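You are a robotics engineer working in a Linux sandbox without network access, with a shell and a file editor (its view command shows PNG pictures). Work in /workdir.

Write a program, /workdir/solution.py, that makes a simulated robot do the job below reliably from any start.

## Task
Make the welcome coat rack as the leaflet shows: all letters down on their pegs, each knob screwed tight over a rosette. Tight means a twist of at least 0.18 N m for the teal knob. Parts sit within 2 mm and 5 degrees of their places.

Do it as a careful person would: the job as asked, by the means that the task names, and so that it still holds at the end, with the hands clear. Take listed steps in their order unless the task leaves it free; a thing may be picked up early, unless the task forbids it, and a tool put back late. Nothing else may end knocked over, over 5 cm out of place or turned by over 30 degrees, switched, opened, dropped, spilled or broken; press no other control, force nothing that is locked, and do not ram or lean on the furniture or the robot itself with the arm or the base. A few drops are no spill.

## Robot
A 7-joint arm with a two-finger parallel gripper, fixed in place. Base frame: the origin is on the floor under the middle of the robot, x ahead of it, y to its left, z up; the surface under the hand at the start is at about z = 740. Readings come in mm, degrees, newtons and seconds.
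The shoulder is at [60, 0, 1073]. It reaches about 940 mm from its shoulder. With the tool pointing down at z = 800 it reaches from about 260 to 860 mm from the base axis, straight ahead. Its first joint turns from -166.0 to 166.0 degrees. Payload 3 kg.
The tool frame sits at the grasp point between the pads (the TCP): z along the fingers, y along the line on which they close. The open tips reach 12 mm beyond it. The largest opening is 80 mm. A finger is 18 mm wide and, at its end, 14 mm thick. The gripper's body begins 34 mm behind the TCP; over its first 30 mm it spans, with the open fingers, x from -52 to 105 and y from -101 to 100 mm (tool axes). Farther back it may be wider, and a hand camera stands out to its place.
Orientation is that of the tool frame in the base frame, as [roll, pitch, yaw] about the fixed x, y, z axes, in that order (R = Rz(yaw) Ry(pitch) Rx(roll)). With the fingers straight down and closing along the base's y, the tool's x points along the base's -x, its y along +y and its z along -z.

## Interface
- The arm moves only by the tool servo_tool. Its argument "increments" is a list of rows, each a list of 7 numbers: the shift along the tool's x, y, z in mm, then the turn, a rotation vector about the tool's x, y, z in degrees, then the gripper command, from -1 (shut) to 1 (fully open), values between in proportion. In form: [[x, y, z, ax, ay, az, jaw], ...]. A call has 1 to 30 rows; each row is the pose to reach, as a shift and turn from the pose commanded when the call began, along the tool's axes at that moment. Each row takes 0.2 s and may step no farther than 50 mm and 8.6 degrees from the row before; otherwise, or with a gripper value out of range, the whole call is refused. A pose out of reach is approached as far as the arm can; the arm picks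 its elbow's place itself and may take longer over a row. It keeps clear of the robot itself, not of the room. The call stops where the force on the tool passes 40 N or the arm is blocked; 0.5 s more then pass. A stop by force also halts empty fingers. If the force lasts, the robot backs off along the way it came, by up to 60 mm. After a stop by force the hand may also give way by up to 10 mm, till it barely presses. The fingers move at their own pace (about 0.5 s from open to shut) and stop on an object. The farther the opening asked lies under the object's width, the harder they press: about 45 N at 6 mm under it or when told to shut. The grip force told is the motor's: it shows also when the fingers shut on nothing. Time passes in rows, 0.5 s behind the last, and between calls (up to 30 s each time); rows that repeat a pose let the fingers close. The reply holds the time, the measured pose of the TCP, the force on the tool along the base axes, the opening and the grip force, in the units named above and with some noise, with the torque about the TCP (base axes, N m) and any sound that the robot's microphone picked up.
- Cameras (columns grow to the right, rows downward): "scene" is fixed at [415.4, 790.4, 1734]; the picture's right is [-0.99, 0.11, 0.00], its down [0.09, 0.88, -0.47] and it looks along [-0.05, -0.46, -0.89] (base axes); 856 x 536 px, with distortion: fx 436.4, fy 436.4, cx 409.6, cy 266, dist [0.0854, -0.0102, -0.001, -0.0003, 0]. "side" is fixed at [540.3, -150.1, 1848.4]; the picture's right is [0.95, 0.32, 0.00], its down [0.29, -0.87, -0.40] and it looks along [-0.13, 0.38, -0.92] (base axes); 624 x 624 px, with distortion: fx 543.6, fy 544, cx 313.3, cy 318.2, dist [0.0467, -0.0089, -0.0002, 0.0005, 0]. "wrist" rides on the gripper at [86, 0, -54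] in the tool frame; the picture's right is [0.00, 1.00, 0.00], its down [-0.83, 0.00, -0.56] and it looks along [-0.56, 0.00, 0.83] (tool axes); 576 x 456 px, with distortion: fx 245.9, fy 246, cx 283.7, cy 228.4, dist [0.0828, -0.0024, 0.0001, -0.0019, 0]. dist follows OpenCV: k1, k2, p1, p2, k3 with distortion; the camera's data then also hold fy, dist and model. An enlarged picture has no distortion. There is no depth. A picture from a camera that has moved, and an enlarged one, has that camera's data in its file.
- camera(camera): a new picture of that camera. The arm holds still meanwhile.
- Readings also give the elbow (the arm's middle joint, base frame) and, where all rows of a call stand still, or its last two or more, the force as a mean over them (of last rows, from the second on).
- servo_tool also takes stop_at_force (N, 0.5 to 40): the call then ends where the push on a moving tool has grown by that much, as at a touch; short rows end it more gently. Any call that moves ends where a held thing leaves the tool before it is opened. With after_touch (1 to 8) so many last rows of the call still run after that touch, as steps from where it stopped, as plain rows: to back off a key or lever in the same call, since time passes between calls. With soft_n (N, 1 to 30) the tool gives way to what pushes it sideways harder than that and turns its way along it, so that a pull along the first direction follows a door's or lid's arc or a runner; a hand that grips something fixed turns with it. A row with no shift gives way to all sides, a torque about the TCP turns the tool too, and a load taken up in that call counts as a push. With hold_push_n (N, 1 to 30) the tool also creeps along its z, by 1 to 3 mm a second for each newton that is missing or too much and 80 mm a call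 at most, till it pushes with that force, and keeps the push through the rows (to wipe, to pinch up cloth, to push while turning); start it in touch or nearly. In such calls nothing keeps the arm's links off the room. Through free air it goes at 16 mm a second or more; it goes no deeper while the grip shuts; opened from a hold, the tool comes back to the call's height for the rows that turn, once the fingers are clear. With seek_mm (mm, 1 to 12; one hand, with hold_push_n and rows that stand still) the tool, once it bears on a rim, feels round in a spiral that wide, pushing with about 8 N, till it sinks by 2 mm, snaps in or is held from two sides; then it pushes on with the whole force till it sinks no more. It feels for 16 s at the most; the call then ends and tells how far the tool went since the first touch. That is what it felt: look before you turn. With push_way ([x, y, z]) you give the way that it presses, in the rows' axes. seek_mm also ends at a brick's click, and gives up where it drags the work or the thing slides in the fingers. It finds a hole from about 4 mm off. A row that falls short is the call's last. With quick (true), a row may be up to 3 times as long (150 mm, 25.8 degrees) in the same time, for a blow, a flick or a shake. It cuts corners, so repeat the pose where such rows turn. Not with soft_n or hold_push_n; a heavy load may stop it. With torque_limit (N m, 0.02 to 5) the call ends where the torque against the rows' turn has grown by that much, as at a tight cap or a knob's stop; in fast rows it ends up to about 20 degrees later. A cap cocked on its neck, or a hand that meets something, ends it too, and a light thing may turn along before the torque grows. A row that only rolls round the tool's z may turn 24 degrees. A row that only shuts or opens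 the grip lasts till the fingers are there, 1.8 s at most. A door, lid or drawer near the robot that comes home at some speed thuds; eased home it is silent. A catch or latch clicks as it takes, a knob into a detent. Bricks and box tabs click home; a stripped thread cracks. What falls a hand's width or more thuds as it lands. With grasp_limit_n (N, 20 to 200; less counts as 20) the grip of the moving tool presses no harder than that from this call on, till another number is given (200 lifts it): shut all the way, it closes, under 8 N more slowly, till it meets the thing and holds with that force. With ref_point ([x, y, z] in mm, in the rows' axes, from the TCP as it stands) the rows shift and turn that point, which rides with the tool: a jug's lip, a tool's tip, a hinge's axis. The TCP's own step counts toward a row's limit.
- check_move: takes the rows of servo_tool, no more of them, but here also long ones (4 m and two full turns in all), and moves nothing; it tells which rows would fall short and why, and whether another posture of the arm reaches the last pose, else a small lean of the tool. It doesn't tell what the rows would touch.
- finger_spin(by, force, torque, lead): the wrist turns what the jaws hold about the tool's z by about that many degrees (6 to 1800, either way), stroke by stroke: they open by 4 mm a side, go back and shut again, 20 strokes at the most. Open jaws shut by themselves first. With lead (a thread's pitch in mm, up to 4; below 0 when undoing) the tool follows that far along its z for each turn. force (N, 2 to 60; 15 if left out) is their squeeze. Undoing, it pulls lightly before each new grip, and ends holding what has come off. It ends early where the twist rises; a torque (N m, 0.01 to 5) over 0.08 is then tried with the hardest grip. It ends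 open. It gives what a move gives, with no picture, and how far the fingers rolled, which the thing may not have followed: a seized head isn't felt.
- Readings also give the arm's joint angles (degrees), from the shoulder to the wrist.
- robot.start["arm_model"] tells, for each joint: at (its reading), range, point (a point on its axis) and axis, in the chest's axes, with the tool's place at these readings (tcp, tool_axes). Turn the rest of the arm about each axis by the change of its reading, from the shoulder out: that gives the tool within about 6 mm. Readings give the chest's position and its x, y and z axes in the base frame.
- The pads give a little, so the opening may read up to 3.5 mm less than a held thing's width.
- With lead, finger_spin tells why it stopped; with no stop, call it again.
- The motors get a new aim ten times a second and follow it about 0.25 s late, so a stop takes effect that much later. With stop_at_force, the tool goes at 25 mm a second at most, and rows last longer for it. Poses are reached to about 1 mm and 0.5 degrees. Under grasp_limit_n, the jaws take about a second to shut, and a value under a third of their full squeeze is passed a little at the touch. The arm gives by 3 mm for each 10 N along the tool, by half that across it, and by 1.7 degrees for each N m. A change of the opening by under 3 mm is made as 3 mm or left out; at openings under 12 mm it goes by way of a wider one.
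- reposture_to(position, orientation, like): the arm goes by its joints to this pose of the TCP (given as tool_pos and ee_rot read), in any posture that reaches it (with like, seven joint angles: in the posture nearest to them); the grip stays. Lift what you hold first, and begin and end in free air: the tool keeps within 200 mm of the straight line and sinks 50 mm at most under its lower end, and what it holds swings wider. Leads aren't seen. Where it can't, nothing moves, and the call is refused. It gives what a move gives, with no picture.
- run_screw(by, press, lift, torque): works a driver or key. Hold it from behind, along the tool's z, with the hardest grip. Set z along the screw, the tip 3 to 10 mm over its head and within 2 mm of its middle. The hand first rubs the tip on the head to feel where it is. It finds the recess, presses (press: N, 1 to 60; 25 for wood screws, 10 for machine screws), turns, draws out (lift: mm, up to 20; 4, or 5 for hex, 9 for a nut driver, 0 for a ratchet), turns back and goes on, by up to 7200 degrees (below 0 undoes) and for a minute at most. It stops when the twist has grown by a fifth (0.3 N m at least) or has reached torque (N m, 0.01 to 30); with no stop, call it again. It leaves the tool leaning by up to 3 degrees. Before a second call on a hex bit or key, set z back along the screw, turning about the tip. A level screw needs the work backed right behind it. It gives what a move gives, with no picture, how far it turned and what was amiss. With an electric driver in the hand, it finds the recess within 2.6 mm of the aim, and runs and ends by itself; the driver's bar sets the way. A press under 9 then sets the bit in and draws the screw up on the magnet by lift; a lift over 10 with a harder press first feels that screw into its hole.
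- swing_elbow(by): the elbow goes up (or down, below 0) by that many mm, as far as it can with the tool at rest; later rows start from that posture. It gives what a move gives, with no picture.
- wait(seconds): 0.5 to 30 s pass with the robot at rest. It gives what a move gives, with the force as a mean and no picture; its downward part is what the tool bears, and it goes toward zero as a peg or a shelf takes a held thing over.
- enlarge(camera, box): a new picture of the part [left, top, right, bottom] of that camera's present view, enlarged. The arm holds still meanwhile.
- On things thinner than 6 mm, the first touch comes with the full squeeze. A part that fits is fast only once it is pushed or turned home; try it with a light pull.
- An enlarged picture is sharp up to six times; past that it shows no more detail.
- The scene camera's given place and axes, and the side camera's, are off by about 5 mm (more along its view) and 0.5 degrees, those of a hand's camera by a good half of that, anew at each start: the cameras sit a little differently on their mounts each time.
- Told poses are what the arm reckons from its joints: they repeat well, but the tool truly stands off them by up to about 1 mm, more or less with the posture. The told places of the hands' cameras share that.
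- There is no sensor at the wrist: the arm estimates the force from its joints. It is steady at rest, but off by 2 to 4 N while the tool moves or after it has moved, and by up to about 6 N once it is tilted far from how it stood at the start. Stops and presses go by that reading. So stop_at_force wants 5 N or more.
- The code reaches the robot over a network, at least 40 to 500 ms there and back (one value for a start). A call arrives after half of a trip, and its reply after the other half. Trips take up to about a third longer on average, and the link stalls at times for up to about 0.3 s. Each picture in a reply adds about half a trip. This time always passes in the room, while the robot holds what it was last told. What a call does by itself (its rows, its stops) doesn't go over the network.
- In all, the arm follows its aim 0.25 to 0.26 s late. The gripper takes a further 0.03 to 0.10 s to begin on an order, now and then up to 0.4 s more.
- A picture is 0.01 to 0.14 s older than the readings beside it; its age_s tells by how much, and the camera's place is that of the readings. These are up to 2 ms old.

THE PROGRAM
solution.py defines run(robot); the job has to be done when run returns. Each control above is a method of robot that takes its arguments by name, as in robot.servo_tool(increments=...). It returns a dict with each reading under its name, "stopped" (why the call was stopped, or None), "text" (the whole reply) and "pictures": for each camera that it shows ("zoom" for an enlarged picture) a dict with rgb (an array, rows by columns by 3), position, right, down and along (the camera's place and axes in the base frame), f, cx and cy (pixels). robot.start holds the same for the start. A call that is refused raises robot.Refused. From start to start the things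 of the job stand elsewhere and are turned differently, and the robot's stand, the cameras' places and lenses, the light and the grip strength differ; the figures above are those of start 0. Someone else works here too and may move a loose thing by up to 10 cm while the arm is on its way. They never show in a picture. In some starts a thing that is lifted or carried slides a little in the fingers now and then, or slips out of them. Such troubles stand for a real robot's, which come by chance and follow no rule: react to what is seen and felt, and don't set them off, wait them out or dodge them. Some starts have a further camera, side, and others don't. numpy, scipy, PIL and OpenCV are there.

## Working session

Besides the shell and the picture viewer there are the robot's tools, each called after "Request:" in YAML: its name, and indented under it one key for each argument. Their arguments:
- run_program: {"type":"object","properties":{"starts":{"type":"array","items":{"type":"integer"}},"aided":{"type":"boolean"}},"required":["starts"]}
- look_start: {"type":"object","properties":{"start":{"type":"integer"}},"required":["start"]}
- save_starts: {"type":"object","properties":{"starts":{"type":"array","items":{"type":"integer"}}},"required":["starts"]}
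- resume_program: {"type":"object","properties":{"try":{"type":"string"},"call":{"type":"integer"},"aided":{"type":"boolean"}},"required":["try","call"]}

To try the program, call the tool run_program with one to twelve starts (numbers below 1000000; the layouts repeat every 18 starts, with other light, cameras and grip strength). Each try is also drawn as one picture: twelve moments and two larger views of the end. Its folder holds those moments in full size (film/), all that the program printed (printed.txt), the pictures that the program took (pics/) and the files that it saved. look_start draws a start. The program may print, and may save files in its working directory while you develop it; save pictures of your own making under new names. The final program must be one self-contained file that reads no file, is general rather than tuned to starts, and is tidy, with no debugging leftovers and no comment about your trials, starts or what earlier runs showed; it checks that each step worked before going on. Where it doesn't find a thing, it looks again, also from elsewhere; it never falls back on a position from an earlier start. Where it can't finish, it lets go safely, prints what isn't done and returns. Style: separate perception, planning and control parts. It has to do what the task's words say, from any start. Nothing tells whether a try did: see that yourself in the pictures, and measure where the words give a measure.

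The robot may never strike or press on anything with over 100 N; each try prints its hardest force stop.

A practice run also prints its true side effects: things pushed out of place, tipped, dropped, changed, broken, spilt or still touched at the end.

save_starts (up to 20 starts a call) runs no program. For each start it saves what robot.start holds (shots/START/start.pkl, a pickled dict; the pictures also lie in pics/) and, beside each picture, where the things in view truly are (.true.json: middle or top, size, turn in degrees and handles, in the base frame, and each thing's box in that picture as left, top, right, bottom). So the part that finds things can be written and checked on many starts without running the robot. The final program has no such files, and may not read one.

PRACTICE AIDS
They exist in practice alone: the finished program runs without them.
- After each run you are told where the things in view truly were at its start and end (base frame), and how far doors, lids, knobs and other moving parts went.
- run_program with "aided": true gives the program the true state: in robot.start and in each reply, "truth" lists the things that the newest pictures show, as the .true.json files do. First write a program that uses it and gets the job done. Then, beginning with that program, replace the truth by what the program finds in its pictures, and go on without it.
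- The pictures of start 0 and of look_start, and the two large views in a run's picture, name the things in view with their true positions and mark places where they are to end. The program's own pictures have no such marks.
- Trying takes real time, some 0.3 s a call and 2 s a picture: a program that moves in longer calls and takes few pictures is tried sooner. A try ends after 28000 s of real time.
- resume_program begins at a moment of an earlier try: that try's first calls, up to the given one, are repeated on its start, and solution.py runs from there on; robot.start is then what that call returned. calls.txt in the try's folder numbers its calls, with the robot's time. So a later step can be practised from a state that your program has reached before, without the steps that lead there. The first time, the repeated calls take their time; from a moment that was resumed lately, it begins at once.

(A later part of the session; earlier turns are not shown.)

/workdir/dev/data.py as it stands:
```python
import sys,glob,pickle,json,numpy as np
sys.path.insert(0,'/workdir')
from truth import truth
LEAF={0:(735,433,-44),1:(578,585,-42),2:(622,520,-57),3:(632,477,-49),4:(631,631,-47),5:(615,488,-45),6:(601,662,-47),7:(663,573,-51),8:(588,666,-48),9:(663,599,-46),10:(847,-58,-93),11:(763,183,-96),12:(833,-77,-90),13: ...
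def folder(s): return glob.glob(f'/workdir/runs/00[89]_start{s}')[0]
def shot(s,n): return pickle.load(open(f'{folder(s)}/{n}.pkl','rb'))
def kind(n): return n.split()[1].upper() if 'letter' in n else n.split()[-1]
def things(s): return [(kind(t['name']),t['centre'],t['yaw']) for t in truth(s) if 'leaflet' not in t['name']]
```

```bash
cd /workdir && cat src/c_perception.py
```

```text
# ======================================================================================
# Perception: from pictures to poses
# ======================================================================================

TABLE_HEIGHT = 740.0
WOOD_TONE = np.array([4.79, 4.56, 4.23])


def told_pose(picture):
    axes = np.column_stack([picture["right"], picture["down"], picture["along"]])
    return make_pose(picture["position"], Rotation.from_matrix(axes).as_matrix())


class View:
    """A picture with its camera's geometry, and the solids known to stand in its way."""

    def __init__(self, picture, pose=None, screens=()):
        self.pose = told_pose(picture) if pose is None else pose
        self.focal = np.array([picture["f"], picture.get("fy", picture["f"])])
        self.centre = np.array([picture["cx"], picture["cy"]])
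        self.lens = picture.get("dist", np.zeros(5))
        self.size = np.array(picture["rgb"].shape[1::-1])
        self.screens = list(screens)
        self.light = picture["rgb"].astype(np.float32) + 8
        tone = np.log(self.light[::2, ::2])
        wood = tone[(np.abs(np.diff(tone - WOOD_TONE)) < 0.14).all(axis=2)]
        self.wood = np.median(wood, axis=0) if len(wood) > 800 else WOOD_TONE

    @property
    def eye(self):
        return self.pose[:3, 3]

    def project(self, points):
        local = (points - self.eye) @ self.pose[:3, :3]
        x, y = np.clip(local[:, :2] / np.maximum(local[:, 2:], 1e-3), -2.5, 2.5).T
        k1, k2, p1, p2, k3 = self.lens
        r2 = x * x + y * y
        gain = 1 + r2 * (k1 + r2 * (k2 + r2 * k3))
        bent = np.c_[x * gain + 2 * p1 * x * y + p2 * (r2 + 2 * x * x),
                     y * gain + 2 * p2 * x * y + p1 * (r2 + 2 * y * y)]
        return bent * self.focal + self.centre

    def shows(self, points, screens=()):
        """For each point, whether it is in the picture and behind nothing that is known."""
        pixels = self.project(points)
        seen = ((pixels > 4) & (pixels < self.size - 5)).all(axis=1)
        for screen in [*self.screens, *screens]:
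            seen[seen] = ~screen.hides(points[seen], self.eye)
        return seen

    def colours(self, pixels):
        return np.stack([map_coordinates(self.light[..., channel], [pixels[..., 1], pixels[..., 0]],
                                         order=1, mode="nearest") for channel in range(3)], axis=-1)

    def tones(self, points):
        """The logarithm of each point's colour, relative to that of the table's wood."""
        return np.log(self.colours(self.project(points))) - self.wood

    def contrast(self, pixels, normals, offsets):
        """How sharply the colour changes along each normal, at each of the evenly spaced offsets."""
        colours = self.colours(pixels[:, None] + offsets[None, :, None] * normals[:, None])
        pitch = offsets[1] - offsets[0]
        slope = gaussian_filter1d(colours, 0.7 / pitch, axis=1, order=1, mode="nearest") / pitch
        slope /= colours.mean(axis=1, keepdims=True)
        grey = slope.mean(axis=2, keepdims=True)
        return np.linalg.norm(0.3 * grey + 1.5 * (slope - grey), axis=2)


# ---- fitting a shape's edges to a picture

EDGE_CONTRAST = 0.02


@dataclass
class Fit:
    pose: np.ndarray
    support: float = 0.0
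    edge_count: int = 0
    information: np.ndarray = None


def expected_edges(view, shape, pose, pivot, screens):
    """The shape's visible edges: pixels, normals, expected scatter, and how steps of the pivot
    frame move each along its normal."""
    points, along, slack = shape.edges(apply(invert(pose), view.eye))
    points, along = apply(pose, points), along @ pose[:3, :3].T
    seen = view.shows(points, screens)
    points, along, slack = points[seen], along[seen], slack[seen]
    pixels = view.project(points)
    normals = unit(view.project(points + 0.1 * along) - pixels)[:, ::-1] * [1, -1]
    local = apply(invert(pivot), points)
    motion = np.column_stack([((view.project(apply(nudged(pivot, 0.01 * step), local)) - pixels)
                               * normals).sum(axis=1) * 100 for step in np.eye(6)])
    scatter = np.hypot(0.5, slack * np.linalg.norm(motion[:, :3], axis=1))
    return pixels, normals, scatter, motion


def best_step(view, pixels, normals, motion, spread):
    """Of many steps scattered by spread, the one that lays the most edges on contrast."""
    steps = np.random.default_rng(0).normal(size=(3000, 6)) * spread
    steps[:1000] *= np.linspace(0, 1, 1000)[:, None]
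    shifts = steps @ motion.T
    reach = min(math.ceil(np.abs(shifts).max()) + 2, 80)
    contrast = view.contrast(pixels, normals, np.arange(-reach, reach + 0.1, 0.5))
    merit = gaussian_filter1d(contrast / (contrast + 2 * EDGE_CONTRAST), 1 + 0.2 * shifts.std(), axis=1)
    index = np.clip(np.round(2 * (shifts + reach)).astype(int), 0, 4 * reach)
    return steps[merit[np.arange(len(pixels)), index].sum(axis=1).argmax()]


def nearest_edges(view, pixels, normals, reach):
    """For each expected edge, the offset of the real one beside it; NaN where there is none."""
    offsets = np.arange(-reach.max() - 2, reach.max() + 2, 0.25)
    contrast = view.contrast(pixels, normals, offsets)
    before, here, after = contrast[:, :-2], contrast[:, 1:-1], contrast[:, 2:]
    nearness = np.maximum(1 - (offsets[1:-1] / reach[:, None]) ** 2, 0)
    merit = np.sqrt(here) * nearness * ((here >= before) & (here > after) & (here > EDGE_CONTRAST))
    best = np.arange(len(pixels)), merit.argmax(axis=1)
    bend = np.minimum((before - 2 * here + after)[best], -1e-9)
    found = offsets[1:-1][best[1]] + 0.125 * (before - after)[best] / bend
    return np.where(merit[best] > 0, found, np.nan)


def fit_shape(view, shape, guess, spread, pivot=None, screens=(), search=True):
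    """The pose near the guess at which the shape's edges lie on the picture's.

    spread gives the doubt about the guess, as a step of the pivot frame (the shape's own if none)."""
    pivot = guess if pivot is None else pivot
    hold, spread = invert(pivot) @ guess, np.maximum(spread, 1e-3)
    moved = pivot
    for stage in [1.0, 0.4] * search + [None] * 3:
        pixels, normals, scatter, motion = expected_edges(view, shape, moved @ hold, moved, screens)
        if len(pixels) < 20:
            return Fit(guess)
        if stage:
            moved = nudged(moved, best_step(view, pixels, normals, motion, stage * spread))
            continue
        offsets = nearest_edges(view, pixels, normals, 1.5 + 2.5 * scatter)
        found = np.isfinite(offsets)
        rows, targets = (motion / scatter[:, None])[found], (offsets / scatter)[found]
        drift, step = step_between(pivot, moved), np.zeros(6)
        for _ in range(6):
            weighted = rows / (1 + (targets - rows @ step) ** 2)[:, None]
            information = weighted.T @ rows
            step = np.linalg.solve(information + np.diag(spread ** -2),
                                   weighted.T @ targets - drift / spread ** 2)
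        moved = nudged(moved, step)
    support = (np.abs(targets - rows @ step) < 1).sum() / len(pixels)
    return Fit(moved @ hold, support, len(pixels), information)


def mount_correction(views, fits):
    """How the hand camera truly sits against its told place, and where the plank truly lies, from
    fits of the plank in several uncorrected views."""
    level = fits[0].pose
    level = level_pose(*level[:2, 3], TABLE_HEIGHT + PLANK_THICKNESS, heading(level[:3, 0]))
    doubt = np.array([3, 3, 3, 0.4, 0.4, 0.4, 50, 50, 1.0, 0.05, 0.05, 10])
    roots = [np.linalg.cholesky(np.linalg.inv(np.linalg.inv(fit.information) + np.diag(
        [0.02, 0.02, 0.02, 0.001, 0.001, 0.001]))).T for fit in fits]

    def misfit(values):
        plank = nudged(level, values[6:])
        return np.concatenate([values / doubt] + [
            root @ step_between(fit.pose, view.pose @ invert(nudged(view.pose, values[:6])) @ plank)
            for view, fit, root in zip(views, fits, roots)])

    values = least_squares(misfit, np.zeros(12), loss="soft_l1", f_scale=2.0).x
    return values[:6], nudged(level, values[6:])


# ---- finding things in a map of the table

class Overhead:
    """Views blended into a map of a level patch, as if seen from straight above."""

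    def __init__(self, views, frame, size, grain, screens=()):
        self.frame, self.grain = frame, grain
        self.half = np.ceil(np.divide(size, 2 * grain)).astype(int)
        xs, ys = np.meshgrid(*(np.arange(-n, n + 1) * grain for n in self.half))
        self.points = apply(frame, at_height(np.c_[xs.ravel(), ys.ravel()], 0))
        total, weight = np.zeros((xs.size, 3)), np.zeros(xs.size)
        for view in views:
            seen = view.shows(self.points, screens)
            sight = view.eye - self.points[seen]
            worth = (sight[:, 2] / (sight ** 2).sum(axis=1) * 300) ** 6
            total[seen] += view.tones(self.points[seen]) * worth[:, None]
            weight[seen] += worth
        self.seen = (weight > 0).reshape(xs.shape)
        tone = total / np.maximum(weight, 1e-30)[:, None]
        self.red, self.green, self.blue = np.float32(tone.T.reshape(3, *xs.shape))

    def stencil(self, draw, size, yaw):
        """The values of draw at the points of a square patch that is turned by yaw."""
        count = math.ceil(size / 2 / self.grain)
        xs, ys = np.meshgrid(*[np.arange(-count, count + 1) * self.grain] * 2)
        return np.float32(draw(np.stack([xs, ys], axis=-1) @ turn([0, 0, yaw])[:2, :2]))

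    def matches(self, layer, draw, size, yaws, least, apart, normalised=False):
        """The (score, pose) of places where the layer looks like draw, best first. draw gives +1
        on the thing, -1 around it and 0 elsewhere."""
        best, best_yaw = np.full(layer.shape, -np.inf), np.zeros(layer.shape)
        for yaw in yaws:
            stencil = self.stencil(draw, size, yaw)
            inside, around = np.float32(stencil > 0), np.float32(stencil < 0)
            score = self.mean(layer, inside) - self.mean(layer, around)
            if normalised:
                both, share = inside + around, inside.sum() / (inside + around).sum()
                variance = self.mean(layer ** 2, both) - self.mean(layer, both) ** 2
                score *= np.sqrt(share * (1 - share) / (variance + 0.01))
            best_yaw[score > best] = yaw
            best = np.maximum(best, score)
        found = []
        while best.max() > least and len(found) < 12:
            row, column = np.unravel_index(best.argmax(), best.shape)
            place = (np.array([column, row]) - self.half) * self.grain
            found.append((best.max(), self.frame @ level_pose(*place, 0, best_yaw[row, column])))
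            cv2.circle(best, (int(column), int(row)), int(apart / self.grain), -np.inf, -1)
        return found

    @staticmethod
    def mean(layer, mask):
        return cv2.filter2D(layer, -1, mask / mask.sum(), borderType=cv2.BORDER_CONSTANT)


def framed_box(points, half, border):
    beyond = (np.abs(points) - half).max(axis=-1)
    return 2.0 * (beyond < 0) - (beyond < border)


def find_plank(views, around, size, shoulder):
    """The plank's rough pose in a square about a point, turned with its pegs away from the robot."""
    top = Overhead(views, level_pose(*around[:2], TABLE_HEIGHT + PLANK_THICKNESS), (size, size), 4.0)
    blueness = np.clip(top.blue - top.red - 0.45, -0.4, 0.4) * top.seen
    found = top.matches(blueness, lambda p: framed_box(p, PLANK_HALF, 30), 580, range(0, 180, 2), 0.3, size)
    if not found:
        return None
    pose = found[0][1]
    return pose if pose[:3, 1] @ (pose[:3, 3] - shoulder) > 0 else pose @ level_pose(0, 0, 0, 180)


@dataclass
class Table:
    """The table top: a frame at its middle, turned about like the plank, and half its sides."""
    frame: np.ndarray
    half: np.ndarray

    def margin(self, points):
        """How far inside the edges each point lies."""
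        return (self.half - np.abs(apply(invert(self.frame), points)[..., :2])).min(axis=-1)


def find_table(views, plank):
    frame = shifted(plank @ level_pose(0, 100, 0), -PLANK_THICKNESS * UP)
    top = Overhead(views, frame, (1500, 1100), 3.0)
    wood = top.seen & (np.abs(top.red - top.blue) < 0.22) & (top.red > -0.9)
    wood = cv2.morphologyEx(np.uint8(wood), cv2.MORPH_OPEN, np.ones((7, 7)))
    wood[PLANK.solid.at(plank).grown(40).distance(top.points).reshape(wood.shape) < 0] = 1
    labels = cv2.connectedComponents(wood)[1]
    cells = np.argwhere(labels == labels[top.half[1] - round(100 / top.grain), top.half[0]])
    points = (cells[:, ::-1] - top.half) * top.grain
    boxes = {yaw: np.percentile(points @ turn([0, 0, yaw])[:2, :2], [0.3, 99.7], axis=0)
             for yaw in np.arange(-25, 25.1, 0.5)}
    yaw = min(boxes, key=lambda yaw: np.prod(np.diff(boxes[yaw], axis=0)))
    low, high = boxes[yaw]
    return Table(frame @ level_pose(0, 0, 0, yaw) @ level_pose(*(low + high) / 2, 0), (high - low) / 2 + 3)


def find_leaflet(views, plank):
    """The pose of the middle of the leaflet's lower edge, which stands behind the plank."""
    frame = shifted(plank @ level_pose(0, 190, 0), -PLANK_THICKNESS * UP)
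    top = Overhead(views, frame, (900, 420), 3.0, [PLANK.solid.at(plank)])
    paper = np.clip(top.blue, 0, 0.7) * top.seen

    def lower_margin(points):
        points = points - [0, 9]
        return framed_box(points, (LEAFLET_HALF_WIDTH, 9), 24) * (points[..., 1] < 9)

    found = top.matches(paper, lower_margin, 490, range(-30, 31), 0.3, 900)
    return found[0][1] if found else None


def letter_stencil(kind):
    slab = SHAPES[kind].pieces[0]
    return lambda points: 2.0 * slab.covers(points) - (SHAPES[kind].solid.distance(
        np.dstack([points, np.ones(points.shape[:2])])) < 7)


def disc_stencil(radius):
    return lambda points: (2.0 * (np.linalg.norm(points, axis=-1) < radius)
                           - (np.linalg.norm(points, axis=-1) < radius + 8))


def likely_places(views, table, screens):
    """The (score, kind, rough pose) of all that looks like a part lying on the table."""
    def overhead(height):
        top = Overhead(views, shifted(table.frame, height * UP), 2 * table.half + 60, 2.0, screens)
        return top, top.seen & (table.margin(top.points) > -5).reshape(top.seen.shape)

    top, valid = overhead(LETTER_THICKNESS)
    pale = np.clip(top.blue, 0, 1.2) * valid
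    found = {kind: top.matches(pale, letter_stencil(kind), 106, range(0, 360, 6), 0.6, 40, True)
             for kind in LETTER_OUTLINES}
    top, valid = overhead(8.0)
    gold = np.clip(np.minimum(top.green - top.blue, top.red - top.green + 0.35), 0, 0.3) / 0.3
    found["rosette"] = top.matches(gold * valid, disc_stencil(24), 66, [0], 0.4, 40)
    top, valid = overhead(27.0)
    warmth, yellowness = top.red - top.green, top.green - top.blue
    teal = np.clip(np.minimum(0.57 * yellowness - 0.82 * warmth, -warmth), 0, 0.15) / 0.15
    found["knob"] = top.matches(teal * valid, disc_stencil(18), 54, [0], 0.4, 34)
    return [(score, kind, shifted(pose, (table.frame[2, 3] - pose[2, 3]) * UP))
            for kind, places in found.items() for score, pose in places]


def clearest_views(views, point, screens):
    """The views that show a point, those with the nearest and steepest look at it first."""
    def worth(view):
        sight = view.eye - point
        return sight[2] / (sight @ sight)

    around = point + at_height(arc(30, 30, count=6), 10)
    return sorted((view for view in views if view.shows(around, screens).sum() >= 4), key=worth, reverse=True)


YAW_GUESSES = {"O": range(0, 180, 15), "rosette": (0, 10, 20)}
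LEAST_MERIT = {"rosette": 1.0, "knob": 1.0}


def fit_lying(view, kind, guess, doubt, screens):
    """The fit of a part that stands level at the guess's height, about doubt mm from the guess."""
    spread = np.array([doubt, doubt, 0.1, 0.05, 0.05, 0.0 if kind == "knob" else 4.0])
    return max((fit_shape(view, SHAPES[kind], guess @ level_pose(0, 0, 0, yaw), spread, screens=screens)
                for yaw in YAW_GUESSES.get(kind, (0,))), key=lambda fit: fit.support)


def find_parts(views, table, screens, wanted):
    """The parts on the table, as many of each kind as the list of wanted kinds has."""
    guesses = []
    for score, kind, pose in likely_places(views, table, screens):
        for view in clearest_views(views, pose[:3, 3], screens)[:2]:
            fit = fit_lying(view, kind, pose, 3.0, screens)
            if score + fit.support > LEAST_MERIT.get(kind, 1.3):
                guesses.append((score + fit.support, Part(kind, fit.pose)))
    distinct, parts = [], []
    for _, part in sorted(guesses, key=lambda guess: -guess[0]):
        if all(level_distance(part.pose, other.pose) > 35 for other in distinct):
            distinct.append(part)
            if sum(other.kind == part.kind for other in parts) < wanted.count(part.kind):
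                parts.append(part)
    return parts
```

```bash
cd /workdir && cat src/d_planning.py
```

```text
# ======================================================================================
# Planning: which part, which grip, which way
# ======================================================================================

# ---- the arm's reach
#
# A stance is a pose of the hand as [x, y, z, roll, tilt x, tilt y]. Roll is the heading of the tool's x
# against the direction from the shoulder, so that a line between stances never winds up the wrist.

SHOULDER = np.array([60.0, 0.0, 1073.0])
FINGERS_DOWN = turn([180, 0, 0])
MIDDLE_ROLL = 225.0
ROLL_RANGE = 165.0
FOREARM = turn([0, 33, 0])[:, 0]
WRIST_REACH = 715.0
NEAREST_REACH = 250.0


def hand_pose(position, yaw, pitch=0.0):
    return make_pose(position, turn([0, 0, yaw]) @ FINGERS_DOWN @ turn([0, pitch, 0]))


def to_stance(pose, near_roll=MIDDLE_ROLL):
    level = pose[:3, :3] @ FINGERS_DOWN.T
    yaw = math.degrees(math.atan2(level[1, 0] - level[0, 1], level[0, 0] + level[1, 1]))
    roll = (yaw - heading(pose[:3, 3] - SHOULDER) - near_roll + 180) % 360 - 180 + near_roll
    return np.r_[pose[:3, 3], roll, turn_vector(turn([0, 0, -yaw]) @ level)[:2]]


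def to_pose(stance):
    yaw = heading(stance[:3] - SHOULDER) + stance[3]
    return make_pose(stance[:3], turn([0, 0, yaw]) @ turn([*stance[4:], 0]) @ FINGERS_DOWN)


def stance_from(start, pose):
    """The stance of a pose; close to the start's roll it keeps to the start's winding."""
    stance = to_stance(pose, start[3])
    return stance if abs(stance[3] - start[3]) < 25 else to_stance(pose)


def row_count(start, end, pace):
    """How many rows a line between stances takes, at pace mm a row and a matching rate of turn."""
    change = end - start
    swing = heading(end[:3] - SHOULDER) - heading(start[:3] - SHOULDER)
    turning = math.hypot(abs(change[3]) + abs((swing + 180) % 360 - 180), *change[4:])
    return max(math.ceil(np.linalg.norm(change[:3]) / pace), math.ceil(turning / 7.0), 1)


def glide(start, end, pace):
    return [to_pose(stance) for stance in np.linspace(start, end, row_count(start, end, pace) + 1)[1:]]


def wrist_frame(pose):
    """The tool frame turned about its z, so that its x points the way the forearm does."""
    down = pose[:3, 2]
    forearm = turn([0, 0, heading(pose[:3, 3] - 207 * down - SHOULDER)]) @ FOREARM
    out = unit(forearm - (forearm @ down) * down)
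    return make_pose(pose[:3, 3], np.column_stack([out, np.cross(down, out), down]))


def spare_reach(pose):
    """By how many mm the pose lies inside the arm's reach."""
    wrist = apply(wrist_frame(pose), [-88, 0, -207]) - SHOULDER
    return min(WRIST_REACH - np.linalg.norm(wrist), np.linalg.norm(pose[:2, 3] - SHOULDER[:2]) - NEAREST_REACH)


def spare_roll(pose):
    """By how many degrees the last joint stays inside its range."""
    roll, twist = to_stance(pose)[3], -heading(pose[:3, 0] @ wrist_frame(pose)[:3, :3])
    return ROLL_RANGE - abs(roll + (twist - roll + 180) % 360 - 180 - MIDDLE_ROLL)


# ---- grips

LOOK_HEIGHT = 42.0

# Where on a part the pads close (x, y), along which heading, and on what width; the best first.
PINCHES = {
    "W": [(-21.75, 0, 90, 56), (21.75, 0, 90, 56), (0, 22, 0, 71.6)],
    "E": [(-4, 0, 90, 56), (-11, 0, 90, 56), (9, 0, 90, 56), (-3.5, 0, 0, 34.2),
          (-0.55, -20, 0, 40.1), (-0.55, 20, 0, 40.1)],
    "L": [(-11, 0, 90, 56), (-0.3, -21, 0, 37), (-12.2, 14, 0, 13.2)],
    "C": [(0, 0, across, 55.5) for across in (90, 80, 100, 70, 110, 60, 120, 50, 130)],
    "O": [(0, 0, across, 55.2) for across in sorted(range(0, 180, 10), key=lambda a: abs(a - 90))],
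    "M": [(-22, 0, 90, 56), (22, 0, 90, 56), (0, 0, 0, 60.1), (0, -18, 0, 60.1), (0, 18, 0, 60.1)],
    "rosette": [(0, 0, across, 47.1) for across in range(15, 180, 30)],
    "knob": [(0, 0, across, 36.1) for across in range(0, 180, 10)],
}
SEAT_YAWS = {"O": (0, 180), "rosette": range(0, 360, 30), "knob": range(0, 360, 30)}
ROUND_KINDS = ("rosette", "knob")
PITCHES = (0, 12, -12, 22, -22, 30, 36, 42, 47)


@dataclass(eq=False)
class Grip:
    """The tool's pose in a part's frame, and the width between the pads there."""
    pose: np.ndarray
    width: float
    cost: float = 0.0
    hooks: bool = False

    @property
    def opening(self):
        return min(self.width + 12, 80.0)


def make_grips(kind, pitches):
    grips = []
    for (rank, (x, y, across, width)), side, pitch in itertools.product(
            enumerate(PINCHES[kind]), (-90, 90), pitches):
        lean = math.radians(abs(pitch))
        height = 22.5 if kind == "knob" else 2.3 + (FINGERTIP - 5) * math.cos(lean) + 9 * math.sin(lean)
        pose = hand_pose([x, y, height], across + side, pitch) @ make_pose([0, 0, -5])
        grips.append(Grip(pose, width, abs(pitch) / 8 + (0 if kind in ROUND_KINDS else 0.4 * rank)))
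    return grips


def make_hooks(kind, pull):
    """The grips that put one open finger's tip just behind a wall of a letter, in line with its middle."""
    slab, pull = SHAPES[kind].pieces[0], pull[:2]

    def room(spots):
        return np.linalg.norm(spots[:, None] - slab.points, axis=2).min(axis=1) * ~slab.covers(spots)

    middle = slab.points.mean(axis=0)
    offsets = box_corners(np.arange(-50, 12), range(-6, 7, 2), (0,))[:, :2]
    spots = middle + offsets @ np.array([pull, [-pull[1], pull[0]]])
    usable = (room(spots) > 11.5) & (room(spots + 4 * pull) < 10.5)
    merit = offsets[:, 0] - np.abs(offsets[:, 1])
    grips = []
    for spot, yaw, pitch, side in itertools.product(
            [spots[usable][merit[usable].argmax()]] if usable.any() else [], range(-60, 61, 10), (35, 45), (-1, 1)):
        pose = hand_pose([*spot, LETTER_THICKNESS - 7], heading(-pull) + yaw, pitch)
        grips.append(Grip(pose @ make_pose([9, side * 47, -FINGERTIP]), 80.0, 8.0, hooks=True))
    return grips


UPRIGHT_GRIPS = {kind: make_grips(kind, (0,)) for kind in PINCHES}
ALL_GRIPS = {kind: make_grips(kind, PITCHES) for kind in PINCHES}


@functools.lru_cache(maxsize=None)
def hand_cluster(opening):
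    return Cluster(hand_solids(opening) + HAND_FITTINGS)


def clearance(obstacles, hand, pose):
    return min(obstacles.clearance(hand, pose), obstacles.clearance(WRIST, wrist_frame(pose)))


def awkwardness(obstacles, pose, opening, spare=0.0):
    """The cost of taking hold or letting go at a tool pose: infinite if the hand can't, with spare
    mm of room left over."""
    reach = spare_reach(pose) - 4 * spare
    if reach < 0 or (roll := spare_roll(pose) - 2 * spare) < 0:
        return math.inf
    room = min(clearance(obstacles, hand_cluster(opening), shifted(pose, rise * UP))
               for rise in (0, LOOK_HEIGHT)) - spare
    if room < 0:
        return math.inf
    return max(0, 8 - room) / 3 + max(0, 20 - reach) / 6 + max(0, 40 - roll) / 20


# ---- the work place

@dataclass
class Bench:
    """All that is known of the work place."""
    plank: np.ndarray
    steps: list = field(default_factory=leaflet_steps)
    table: Table = None
    leaflet: np.ndarray = None
    loose: list = field(default_factory=list)

    @property
    def seats(self):
        return [seat for step in self.steps for seat in step]

    @property
    def hub(self):
        """A point before the plank, where the hand has room to turn."""
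        return apply(self.plank, [0, -80, 0])

    def seat_pose(self, seat):
        return self.plank @ make_pose(seat.place)

    def seated_solids(self, but=None):
        return [SHAPES[seat.kind].solid.at(self.seat_pose(seat))
                for seat in self.seats if seat.filled and seat is not but]

    def loose_solids(self, but=None):
        return [part.solid for part in self.loose if part is not but]

    def obstacles(self, but=None):
        """What the hand has to keep off, with the walls at the table's right and far edges."""
        right, far = self.table.half
        walls = [box_corners((right + 14, right + 400), (-far - 100, far), (0, 1000)),
                 box_corners((-right, right), (far + 5, far + 400), (0, 1000))]
        pins = [pin.at(self.plank) for pin in PIN_SOLIDS]
        return Cluster([PLANK.solid.at(self.plank).grown(1), LEAFLET.at(self.leaflet).grown(4), *pins,
                        *self.seated_solids(), *(solid.grown(1.5) for solid in self.loose_solids(but)),
                        *(Solid.around(wall).at(self.table.frame) for wall in walls)])


# ---- choosing a transfer

@dataclass
class Transfer:
    """A part is taken with a grip and brought to a goal: its seat, or a better spot on the table."""
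    part: Part
    grip: Grip
    goal: np.ndarray
    cost: float
    seat: Seat = None

    @property
    def pick_pose(self):
        return self.part.pose @ self.grip.pose


def cheapest(transfers):
    return min((transfer for transfer in transfers if transfer and transfer.cost < math.inf),
               key=lambda transfer: transfer.cost, default=None)


class Planner:
    """Chooses the transfers that lead to filling one seat."""

    def __init__(self, bench, seat):
        self.bench, self.seat = bench, seat
        self.endings = {}
        self.failed_poses = []

    def plan(self, roll, parts):
        """The next transfer for a hand at this roll: one of the parts to the seat, else to a better
        spot, else a neighbour out of its way. None if there is none."""
        self.endings = self.find_endings()
        return (cheapest(self.direct(part, part.pose, roll) for part in parts)
                or cheapest(option for part in parts for option in (self.regrip(part), self.rake(part)))
                or cheapest(self.clearing(part, other) for part in parts for other in self.bench.loose
                            if 0 < level_distance(part.pose, other.pose) < 160))

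    def find_endings(self):
        """For each upright grip, the (cost, goal, roll) of the ways in which it can seat the part."""
        kind, obstacles = self.seat.kind, self.bench.obstacles()
        endings = collections.defaultdict(list)
        for grip, yaw in itertools.product(UPRIGHT_GRIPS[kind], SEAT_YAWS.get(kind, (0,))):
            goal = self.bench.seat_pose(self.seat) @ level_pose(0, 0, 0, yaw)
            cost = awkwardness(obstacles, shifted(goal @ grip.pose, UP), grip.opening)
            roll = to_stance(goal @ grip.pose)[3]
            if cost < math.inf:
                endings[grip].append((cost + (abs(roll - 180) / 60 if kind in ROUND_KINDS else 0), goal, roll))
        return endings

    def grip_cost(self, obstacles, pose, grip, spare=0.0):
        """The cost of using a grip at a tool pose; it rises with each failure close to that pose."""
        cost = awkwardness(obstacles, pose, grip.opening, spare) + grip.cost
        if cost < math.inf:
            changes = [np.abs(step_between(pose, failed)) for failed in self.failed_poses]
            cost += 2 * sum(change[:3].max() < 15 and change[3:].max() < 12 for change in changes)
        return cost

    def direct(self, part, pose, roll=MIDDLE_ROLL, spare=0.0):
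        """The cheapest transfer straight to the seat, if the part lies at this pose."""
        obstacles, options = self.bench.obstacles(but=part), []
        for grip, ways in self.endings.items():
            pick_roll = to_stance(pose @ grip.pose)[3]
            cost = self.grip_cost(obstacles, pose @ grip.pose, grip, spare) + abs(pick_roll - roll) / 120
            options += [Transfer(part, grip, goal, cost + more + abs(end_roll - pick_roll) / 200, self.seat)
                        for more, goal, end_roll in ways]
        return cheapest(options)

    def regrip(self, part):
        return self.relocation(part, lambda goal: self.direct(part, goal, spare=5))

    def clearing(self, part, other):
        return self.relocation(other, lambda goal: level_distance(goal, part.pose) > 170)

    def relocation(self, part, suits):
        """The cheapest transfer, with any grip, to a free spot on the table that suits."""
        obstacles = self.bench.obstacles(but=part)
        starts = [(self.grip_cost(obstacles, part.pose @ grip.pose, grip), grip) for grip in ALL_GRIPS[part.kind]]
        starts = sorted((start for start in starts if start[0] < math.inf), key=lambda start: start[0])
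        return self.put_down(part, starts[:8], suits) if starts else None

    def put_down(self, part, starts, suits):
        """The cheapest transfer to a free spot that suits, with one of the sorted (cost, grip)."""
        obstacles, best = self.bench.obstacles(but=part), None
        for effort, goal in self.free_spots(part, obstacles):
            if best and effort + starts[0][0] > best.cost:
                break
            option = cheapest([best] + [
                Transfer(part, grip, goal, effort + cost + awkwardness(obstacles, goal @ grip.pose, grip.opening, 2))
                for cost, grip in starts])
            if option is not best and suits(goal):
                best = option
        return best

    def free_spots(self, part, obstacles):
        """The (effort, pose) of clear places on the table for the part, the easiest first."""
        body = Cluster([SHAPES[part.kind].solid])
        toward = unit((self.bench.hub - part.pose[:3, 3]) * [1, 1, 0])
        turns = (0,) if part.kind in ROUND_KINDS else (0, 30, -30, 60, -60, 90, -90)
        ways = itertools.product((0, 35, 60, 90, 125, 170, 220, 280, 350), (0, 25, -25, 50, -50, 85, -85), turns)
        for effort, distance, bearing, yaw in sorted(
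                (d / 50 + abs(b) / 100 + abs(y) / 45, d, b, y) for d, b, y in ways if d or not b):
            place = part.pose[:3, 3] + distance * turn([0, 0, bearing]) @ toward
            goal = level_pose(*place[:2], self.bench.table.frame[2, 3], heading(part.pose[:3, 0]) + yaw)
            if self.bench.table.margin(goal[:3, 3]) > 55 and obstacles.clearance(body, goal) > 15:
                yield effort, goal

    def rake(self, part):
        """The cheapest way to draw a letter nearer with one fingertip hooked behind it."""
        if part.kind in ROUND_KINDS:
            return None
        obstacles, body = self.bench.obstacles(but=part), Cluster([SHAPES[part.kind].solid])
        outward, options = heading(part.pose[:3, 3] - SHOULDER), []
        for bearing in (0, 25, -25, 50, -50):
            pull = -turn([0, 0, outward + bearing])[:, 0]
            stroke = 0
            while stroke < 50 and obstacles.clearance(body, shifted(part.pose, (stroke + 10) * pull)) > 0:
                stroke += 10
            goal = shifted(part.pose, stroke * pull)
            if stroke < 20 or self.bench.table.margin(goal[:3, 3]) < 45:
                continue
            for grip in make_hooks(part.kind, pull @ part.pose[:3, :3]):
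                cost = self.grip_cost(obstacles, part.pose @ grip.pose, grip) + abs(bearing) / 25 - stroke / 15
                if cost < math.inf:
                    options.append(Transfer(part, grip, goal, cost + awkwardness(obstacles, goal @ grip.pose, 80.0)))
        return cheapest(options)


# ---- choosing a route

def plan_route(bench, start, goal, opening, load=None):
    """The stances by which the hand gets to a pose: up, across at the lowest clear height, and down.
    Near the leaflet or a wall it draws in toward the hub to turn. load is a part in the tool frame."""
    end = stance_from(start, goal)
    hand = Cluster(hand_solids(opening) + HAND_FITTINGS + ([load.solid] if load else []))
    obstacles, shares = bench.obstacles(), (0, 0.25, 0.55, 1)

    def corner(stance, height, share):
        return np.r_[stance[:2] + share * (bench.hub[:2] - stance[:2]), height, stance[3:]]

    options = []
    for rise, leave, arrive in itertools.product((0, 15, 35, 60, 110), shares, shares):
        height = max(start[2], end[2]) + rise
        corners = [corner(start, height, 0), corner(start, height, leave),
                   corner(end, height, arrive), corner(end, height, 0)]
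        options.append((sum(row_count(a, b, 40) for a, b in zip(corners, corners[1:])) + rise / 4, corners))
    best_cost, best = math.inf, None
    for cost, corners in sorted(options, key=lambda option: option[0]):
        poses = (pose for a, b in zip(corners, corners[1:]) for pose in glide(a, b, 20))
        for pose in poses:
            if cost >= best_cost:
                break
            room = clearance(obstacles, hand, pose)
            cost += max(0, 10 - room) / 2 + 50 * max(0, -room)
        if cost < best_cost:
            best_cost, best = cost, corners
    stops = [start, *best, end]
    return [b for a, b in zip(stops, stops[1:]) if np.abs(b - a).max() > 0.01]
```

```bash
cd /workdir && cat src/e_control.py dev/shim.py dev/lib.py dev/t_plan.py
```

```text
# ======================================================================================
# Control: the arm, the fingers and the hand camera
# ======================================================================================

class Setback(Exception):
    """A step did not work."""


class Arm:
    """The robot, moved by poses in the base frame."""

    def __init__(self, robot):
        self.robot = robot
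        self.opening = 80.0
        self.note(robot.start)
        self.mount = invert(self.pose) @ told_pose(robot.start["pictures"]["wrist"])

    def note(self, reply):
        """Keeps a reply's readings and returns why its call stopped, if it did."""
        self.pose = make_pose(reply["tool_pos"], Rotation.from_euler("xyz", reply["ee_rot"], True).as_matrix())
        joints = reply["joint angles"]
        self.stance = to_stance(self.pose, 180 - joints[6] - joints[4] * math.cos(math.radians(joints[5])))
        self.gap = reply["finger_gap"]
        return reply["stopped"]

    def follow(self, poses, **options):
        for first in range(0, len(poses), 30):
            rows = [[*step_between(self.pose, pose).tolist(), self.opening / 40 - 1]
                    for pose in poses[first:first + 30]]
            stopped = self.note(self.robot.servo_tool(increments=rows, **options))
            if stopped:
                return stopped
        return None

    def move_through(self, stances, pace=40.0):
        """Goes through free air from stance to stance, coming to rest at each."""
        for stance in stances:
            goal = to_pose(stance)
            stopped = self.follow(glide(self.stance, stance, pace) + [goal])
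            miss = np.abs(step_between(self.pose, goal))
            if stopped or miss[:3].max() > 4 or miss[3:].max() > 3:
                raise Setback(stopped or "the arm fell short of a pose")

    def move(self, pose, pace=40.0):
        self.move_through([stance_from(self.stance, pose)], pace)

    def rise(self, height):
        self.move(shifted(self.pose, height * UP), 12.0)

    def settle(self, pose):
        """Reaches a pose closely; a small step away and back overcomes the joints' friction."""
        self.move(pose, 8.0)
        for _ in range(3):
            if level_distance(self.pose, pose) < 0.3:
                break
            self.follow([shifted(pose, 2 * UP), pose, pose])

    def lower(self, pose, pace, force):
        """Goes down toward a pose till it feels that force; returns how far above the pose it ended."""
        self.follow(glide(self.stance, stance_from(self.stance, pose), pace) + [pose], stop_at_force=force)
        return self.pose[2, 3] - pose[2, 3]

    def set_opening(self, opening):
        self.opening = opening
        self.follow([self.pose] * 3)

    def look(self, camera="wrist"):
        picture = self.robot.camera(camera=camera)["pictures"][camera]
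        screens = [solid.grown(1.5).at(self.pose) for solid in hand_solids(self.gap)]
        return View(picture, self.pose @ self.mount if camera == "wrist" else None, screens)


# ---- development shim
import pickle as _pk, time as _tm
_log = open('log.txt', 'w', buffering=1)
def log(*a): print(*a, file=_log)
np.set_printoptions(precision=2, suppress=True, linewidth=200)
class _Spy:
    def __init__(s, robot): s._r = robot; s.start = robot.start; s.Refused = robot.Refused; s.n = 0; s.last = robot.start; s.truth = robot.start.get('truth')
    def __getattr__(s, name):
        def call(**kw):
            s.n += 1
            r = getattr(s._r, name)(**kw)
            if name in ('camera', 'enlarge'):
                d = dict(r); d['reading'] = {k: v for k, v in s.last.items() if k != 'pictures'}; d['mount'] = _state.get('arm') and _state['arm'].mount
                _pk.dump(d, open(f'v{s.n:04d}.pkl', 'wb')); log(f'#{s.n} picture {kw}'); s.truth = r.get('truth')
            elif name == 'check_move': log(f'#{s.n} check', r['text'])
            else:
                s.last = r; o = {k: v for k, v in kw.items() if k != 'increments'}
                extra = [x for x in r['text'].split('\n') if not any(x.startswith(k) for k in ('time', 'tool_pos', 'ee_rot', 'ft_force', 'moment', 'finger_gap', 'grip_force', 'chest', 'joints allow', 'elbow', 'joint angles', 'mean force')) and 'so far' not in x]
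                log(f'#{s.n} t{r["time"]} {name[:5]} n{len(kw.get("increments", []))}', o or '', r['tool_pos'], r['ee_rot'], 'F', r['ft_force'], 'gap', r['finger_gap'], 'j', [round(x) for x in r['joint angles']], *extra)
            return r
        return call
_state = {}
_init = Arm.__init__
def _init2(self, robot): _init(self, robot); _state['arm'] = self
Arm.__init__ = _init2
_fit = fit_shape
def fit_shape(view, shape, guess, spread, pivot=None, screens=(), search=True):
    f = _fit(view, shape, guess, spread, pivot, screens, search)
    if not _state.get('quiet'):
        name = [k for k, v in SHAPES.items() if v is shape] or ['plank']
        p = guess if pivot is None else pivot
        log('   fit', name[0], f'{f.support:.2f}/{f.edge_count}', step_between(p, f.pose @ invert(guess) @ p), 'at', f.pose[:3, 3])
    return f
_find = find_parts
def find_parts(*a, **k):
    _state['quiet'] = True; r = _find(*a, **k); _state['quiet'] = False
    log('   parts', [(p.kind, *np.round(p.pose[:2, 3]).astype(int).tolist()) for p in r]); return r
_run = run
def run(robot):
    _run(_Spy(robot))
import glob,os,sys
sys.path.insert(0,'/workdir/dev')
_src=''.join(open(f).read() for f in sorted(glob.glob('/workdir/src/*.py')))
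open('/tmp/_all.py','w').write(_src)
exec(compile(_src,'/tmp/_all.py','exec'))
from data import *
from mont import mont
import time
np.set_printoptions(precision=2,suppress=True,linewidth=200)
def tool_of(rd): return make_pose(rd["tool_pos"], Rotation.from_euler("xyz", rd["ee_rot"], degrees=True).as_matrix())
def mkview(r,rd=None,corr=None):
    rd=rd or r['reading']; T=tool_of(rd); p=list(r['pictures'].values())[0]
    v=View(p,None,[b.grown(1.5).at(T) for b in hand_solids(rd['finger_gap'])]); v.rgb=p['rgb']; v.tool=T
    if corr is not None: v.pose=nudged(v.pose,corr) if corr.shape==(6,) else T@corr
    return v
def overlay(v,shape,pose,screens=(),scale=2,im=None,crop=False):
    im=cv2.resize(v.rgb[:,:,::-1],None,fx=scale,fy=scale,interpolation=cv2.INTER_CUBIC) if im is None else im
    px,n,sc,m=expected_edges(v,shape,pose,pose,screens)
    off=nearest_edges(v,px,n,1.5+2.5*sc)
    for p,o,s in zip(px,off,sc):
        c=(0,255,0) if abs(o)<s else (0,0,255) if np.isfinite(o) else (255,0,255)
        q=((p+.5)*scale-.5); cv2.circle(im,(int(q[0]*16),int(q[1]*16)),20,c,-1,cv2.LINE_AA,4)
    if crop:
        lo=np.maximum((px.min(0)-12)*scale,0).astype(int); hi=((px.max(0)+12)*scale).astype(int); im=im[lo[1]:hi[1],lo[0]:hi[0]]
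    return im
SH=np.array([60,0,1073.])
def true_plank(s):
    k,c,y=[t for t in things(s) if t[0]=='plank'][0]; return level_pose(c[0],c[1],762,y)
from lib import *
mo=pickle.load(open('mount.pkl','rb')); fu=pickle.load(open('furn.pkl','rb'))
def bench_of(s):
    m,pl=mo[s]; tf,half,leaf=fu[s]
    return Bench(pl,table=Table(tf,half),leaflet=leaf,loose=[Part(k,level_pose(c[0],c[1],740,y)) for k,c,y in things(s) if k!='plank'])
def simulate(b,routes=False):
    roll=180; line=[]; st=to_stance(hand_pose(apply(b.plank,[0,-100,200]),heading(b.plank[:3,0])-90)); worst=99
    for seat in b.seats:
        P=Planner(b,seat)
        for k in range(5):
            t=P.plan(st[3],[p for p in b.loose if p.kind==seat.kind])
            if t is None: line.append(f'!!{seat.kind}'); seat.filled=True; break
            pk=to_stance(t.pick_pose); en=to_stance(t.goal@t.grip.pose)
            if routes:
                for a,g,load in ((st,shifted(t.pick_pose,LOOK_HEIGHT*UP),None),(pk+[0,0,42,0,0,0],shifted(t.goal@t.grip.pose,(42 if not t.seat else 30 if t.part.kind!='rosette' else 40)*UP),Part(t.part.kind,invert(t.grip.pose)))):
                    if load and t.grip.hooks: continue
                    if load: b.loose.remove(t.part)
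                    r=plan_route(b,a,g,t.grip.opening,load); hand=Cluster(hand_solids(t.grip.opening)+HAND_FITTINGS+([load.solid] if load else [])); ob=b.obstacles()
                    c=min(clearance(ob,hand,p) for u,v in zip([a]+r,r) for p in glide(u,v,10)); worst=min(worst,c)
                    if c<4: line.append(f'[route {c:.0f} n{len(r)}]')
                    if load: b.loose.append(t.part)
            st=en+[0,0,42,0,0,0]
            if t.seat: 
                b.loose.remove(t.part); seat.filled=True; line.append(f'{seat.kind[0]}{t.cost:.0f}'); break
            line.append(f'<{t.part.kind[0]}{"HOOK"*t.grip.hooks} p{-pk[5]:.0f} r{pk[3]:.0f}>{en[3]:.0f} R{np.linalg.norm(pk[:2]):.0f}>{np.linalg.norm(en[:2]):.0f} d{level_distance(t.part.pose,t.goal):.0f} c{t.cost:.0f}>'); t.part.pose=t.goal
    return line,worst
if __name__=='__main__':
  for s in map(int,sys.argv[1:]):
    t0=time.time(); line,w=simulate(bench_of(s),True); print(s,'%.0fs'%(time.time()-t0),' '.join(line),'worst %.0f'%w)
```

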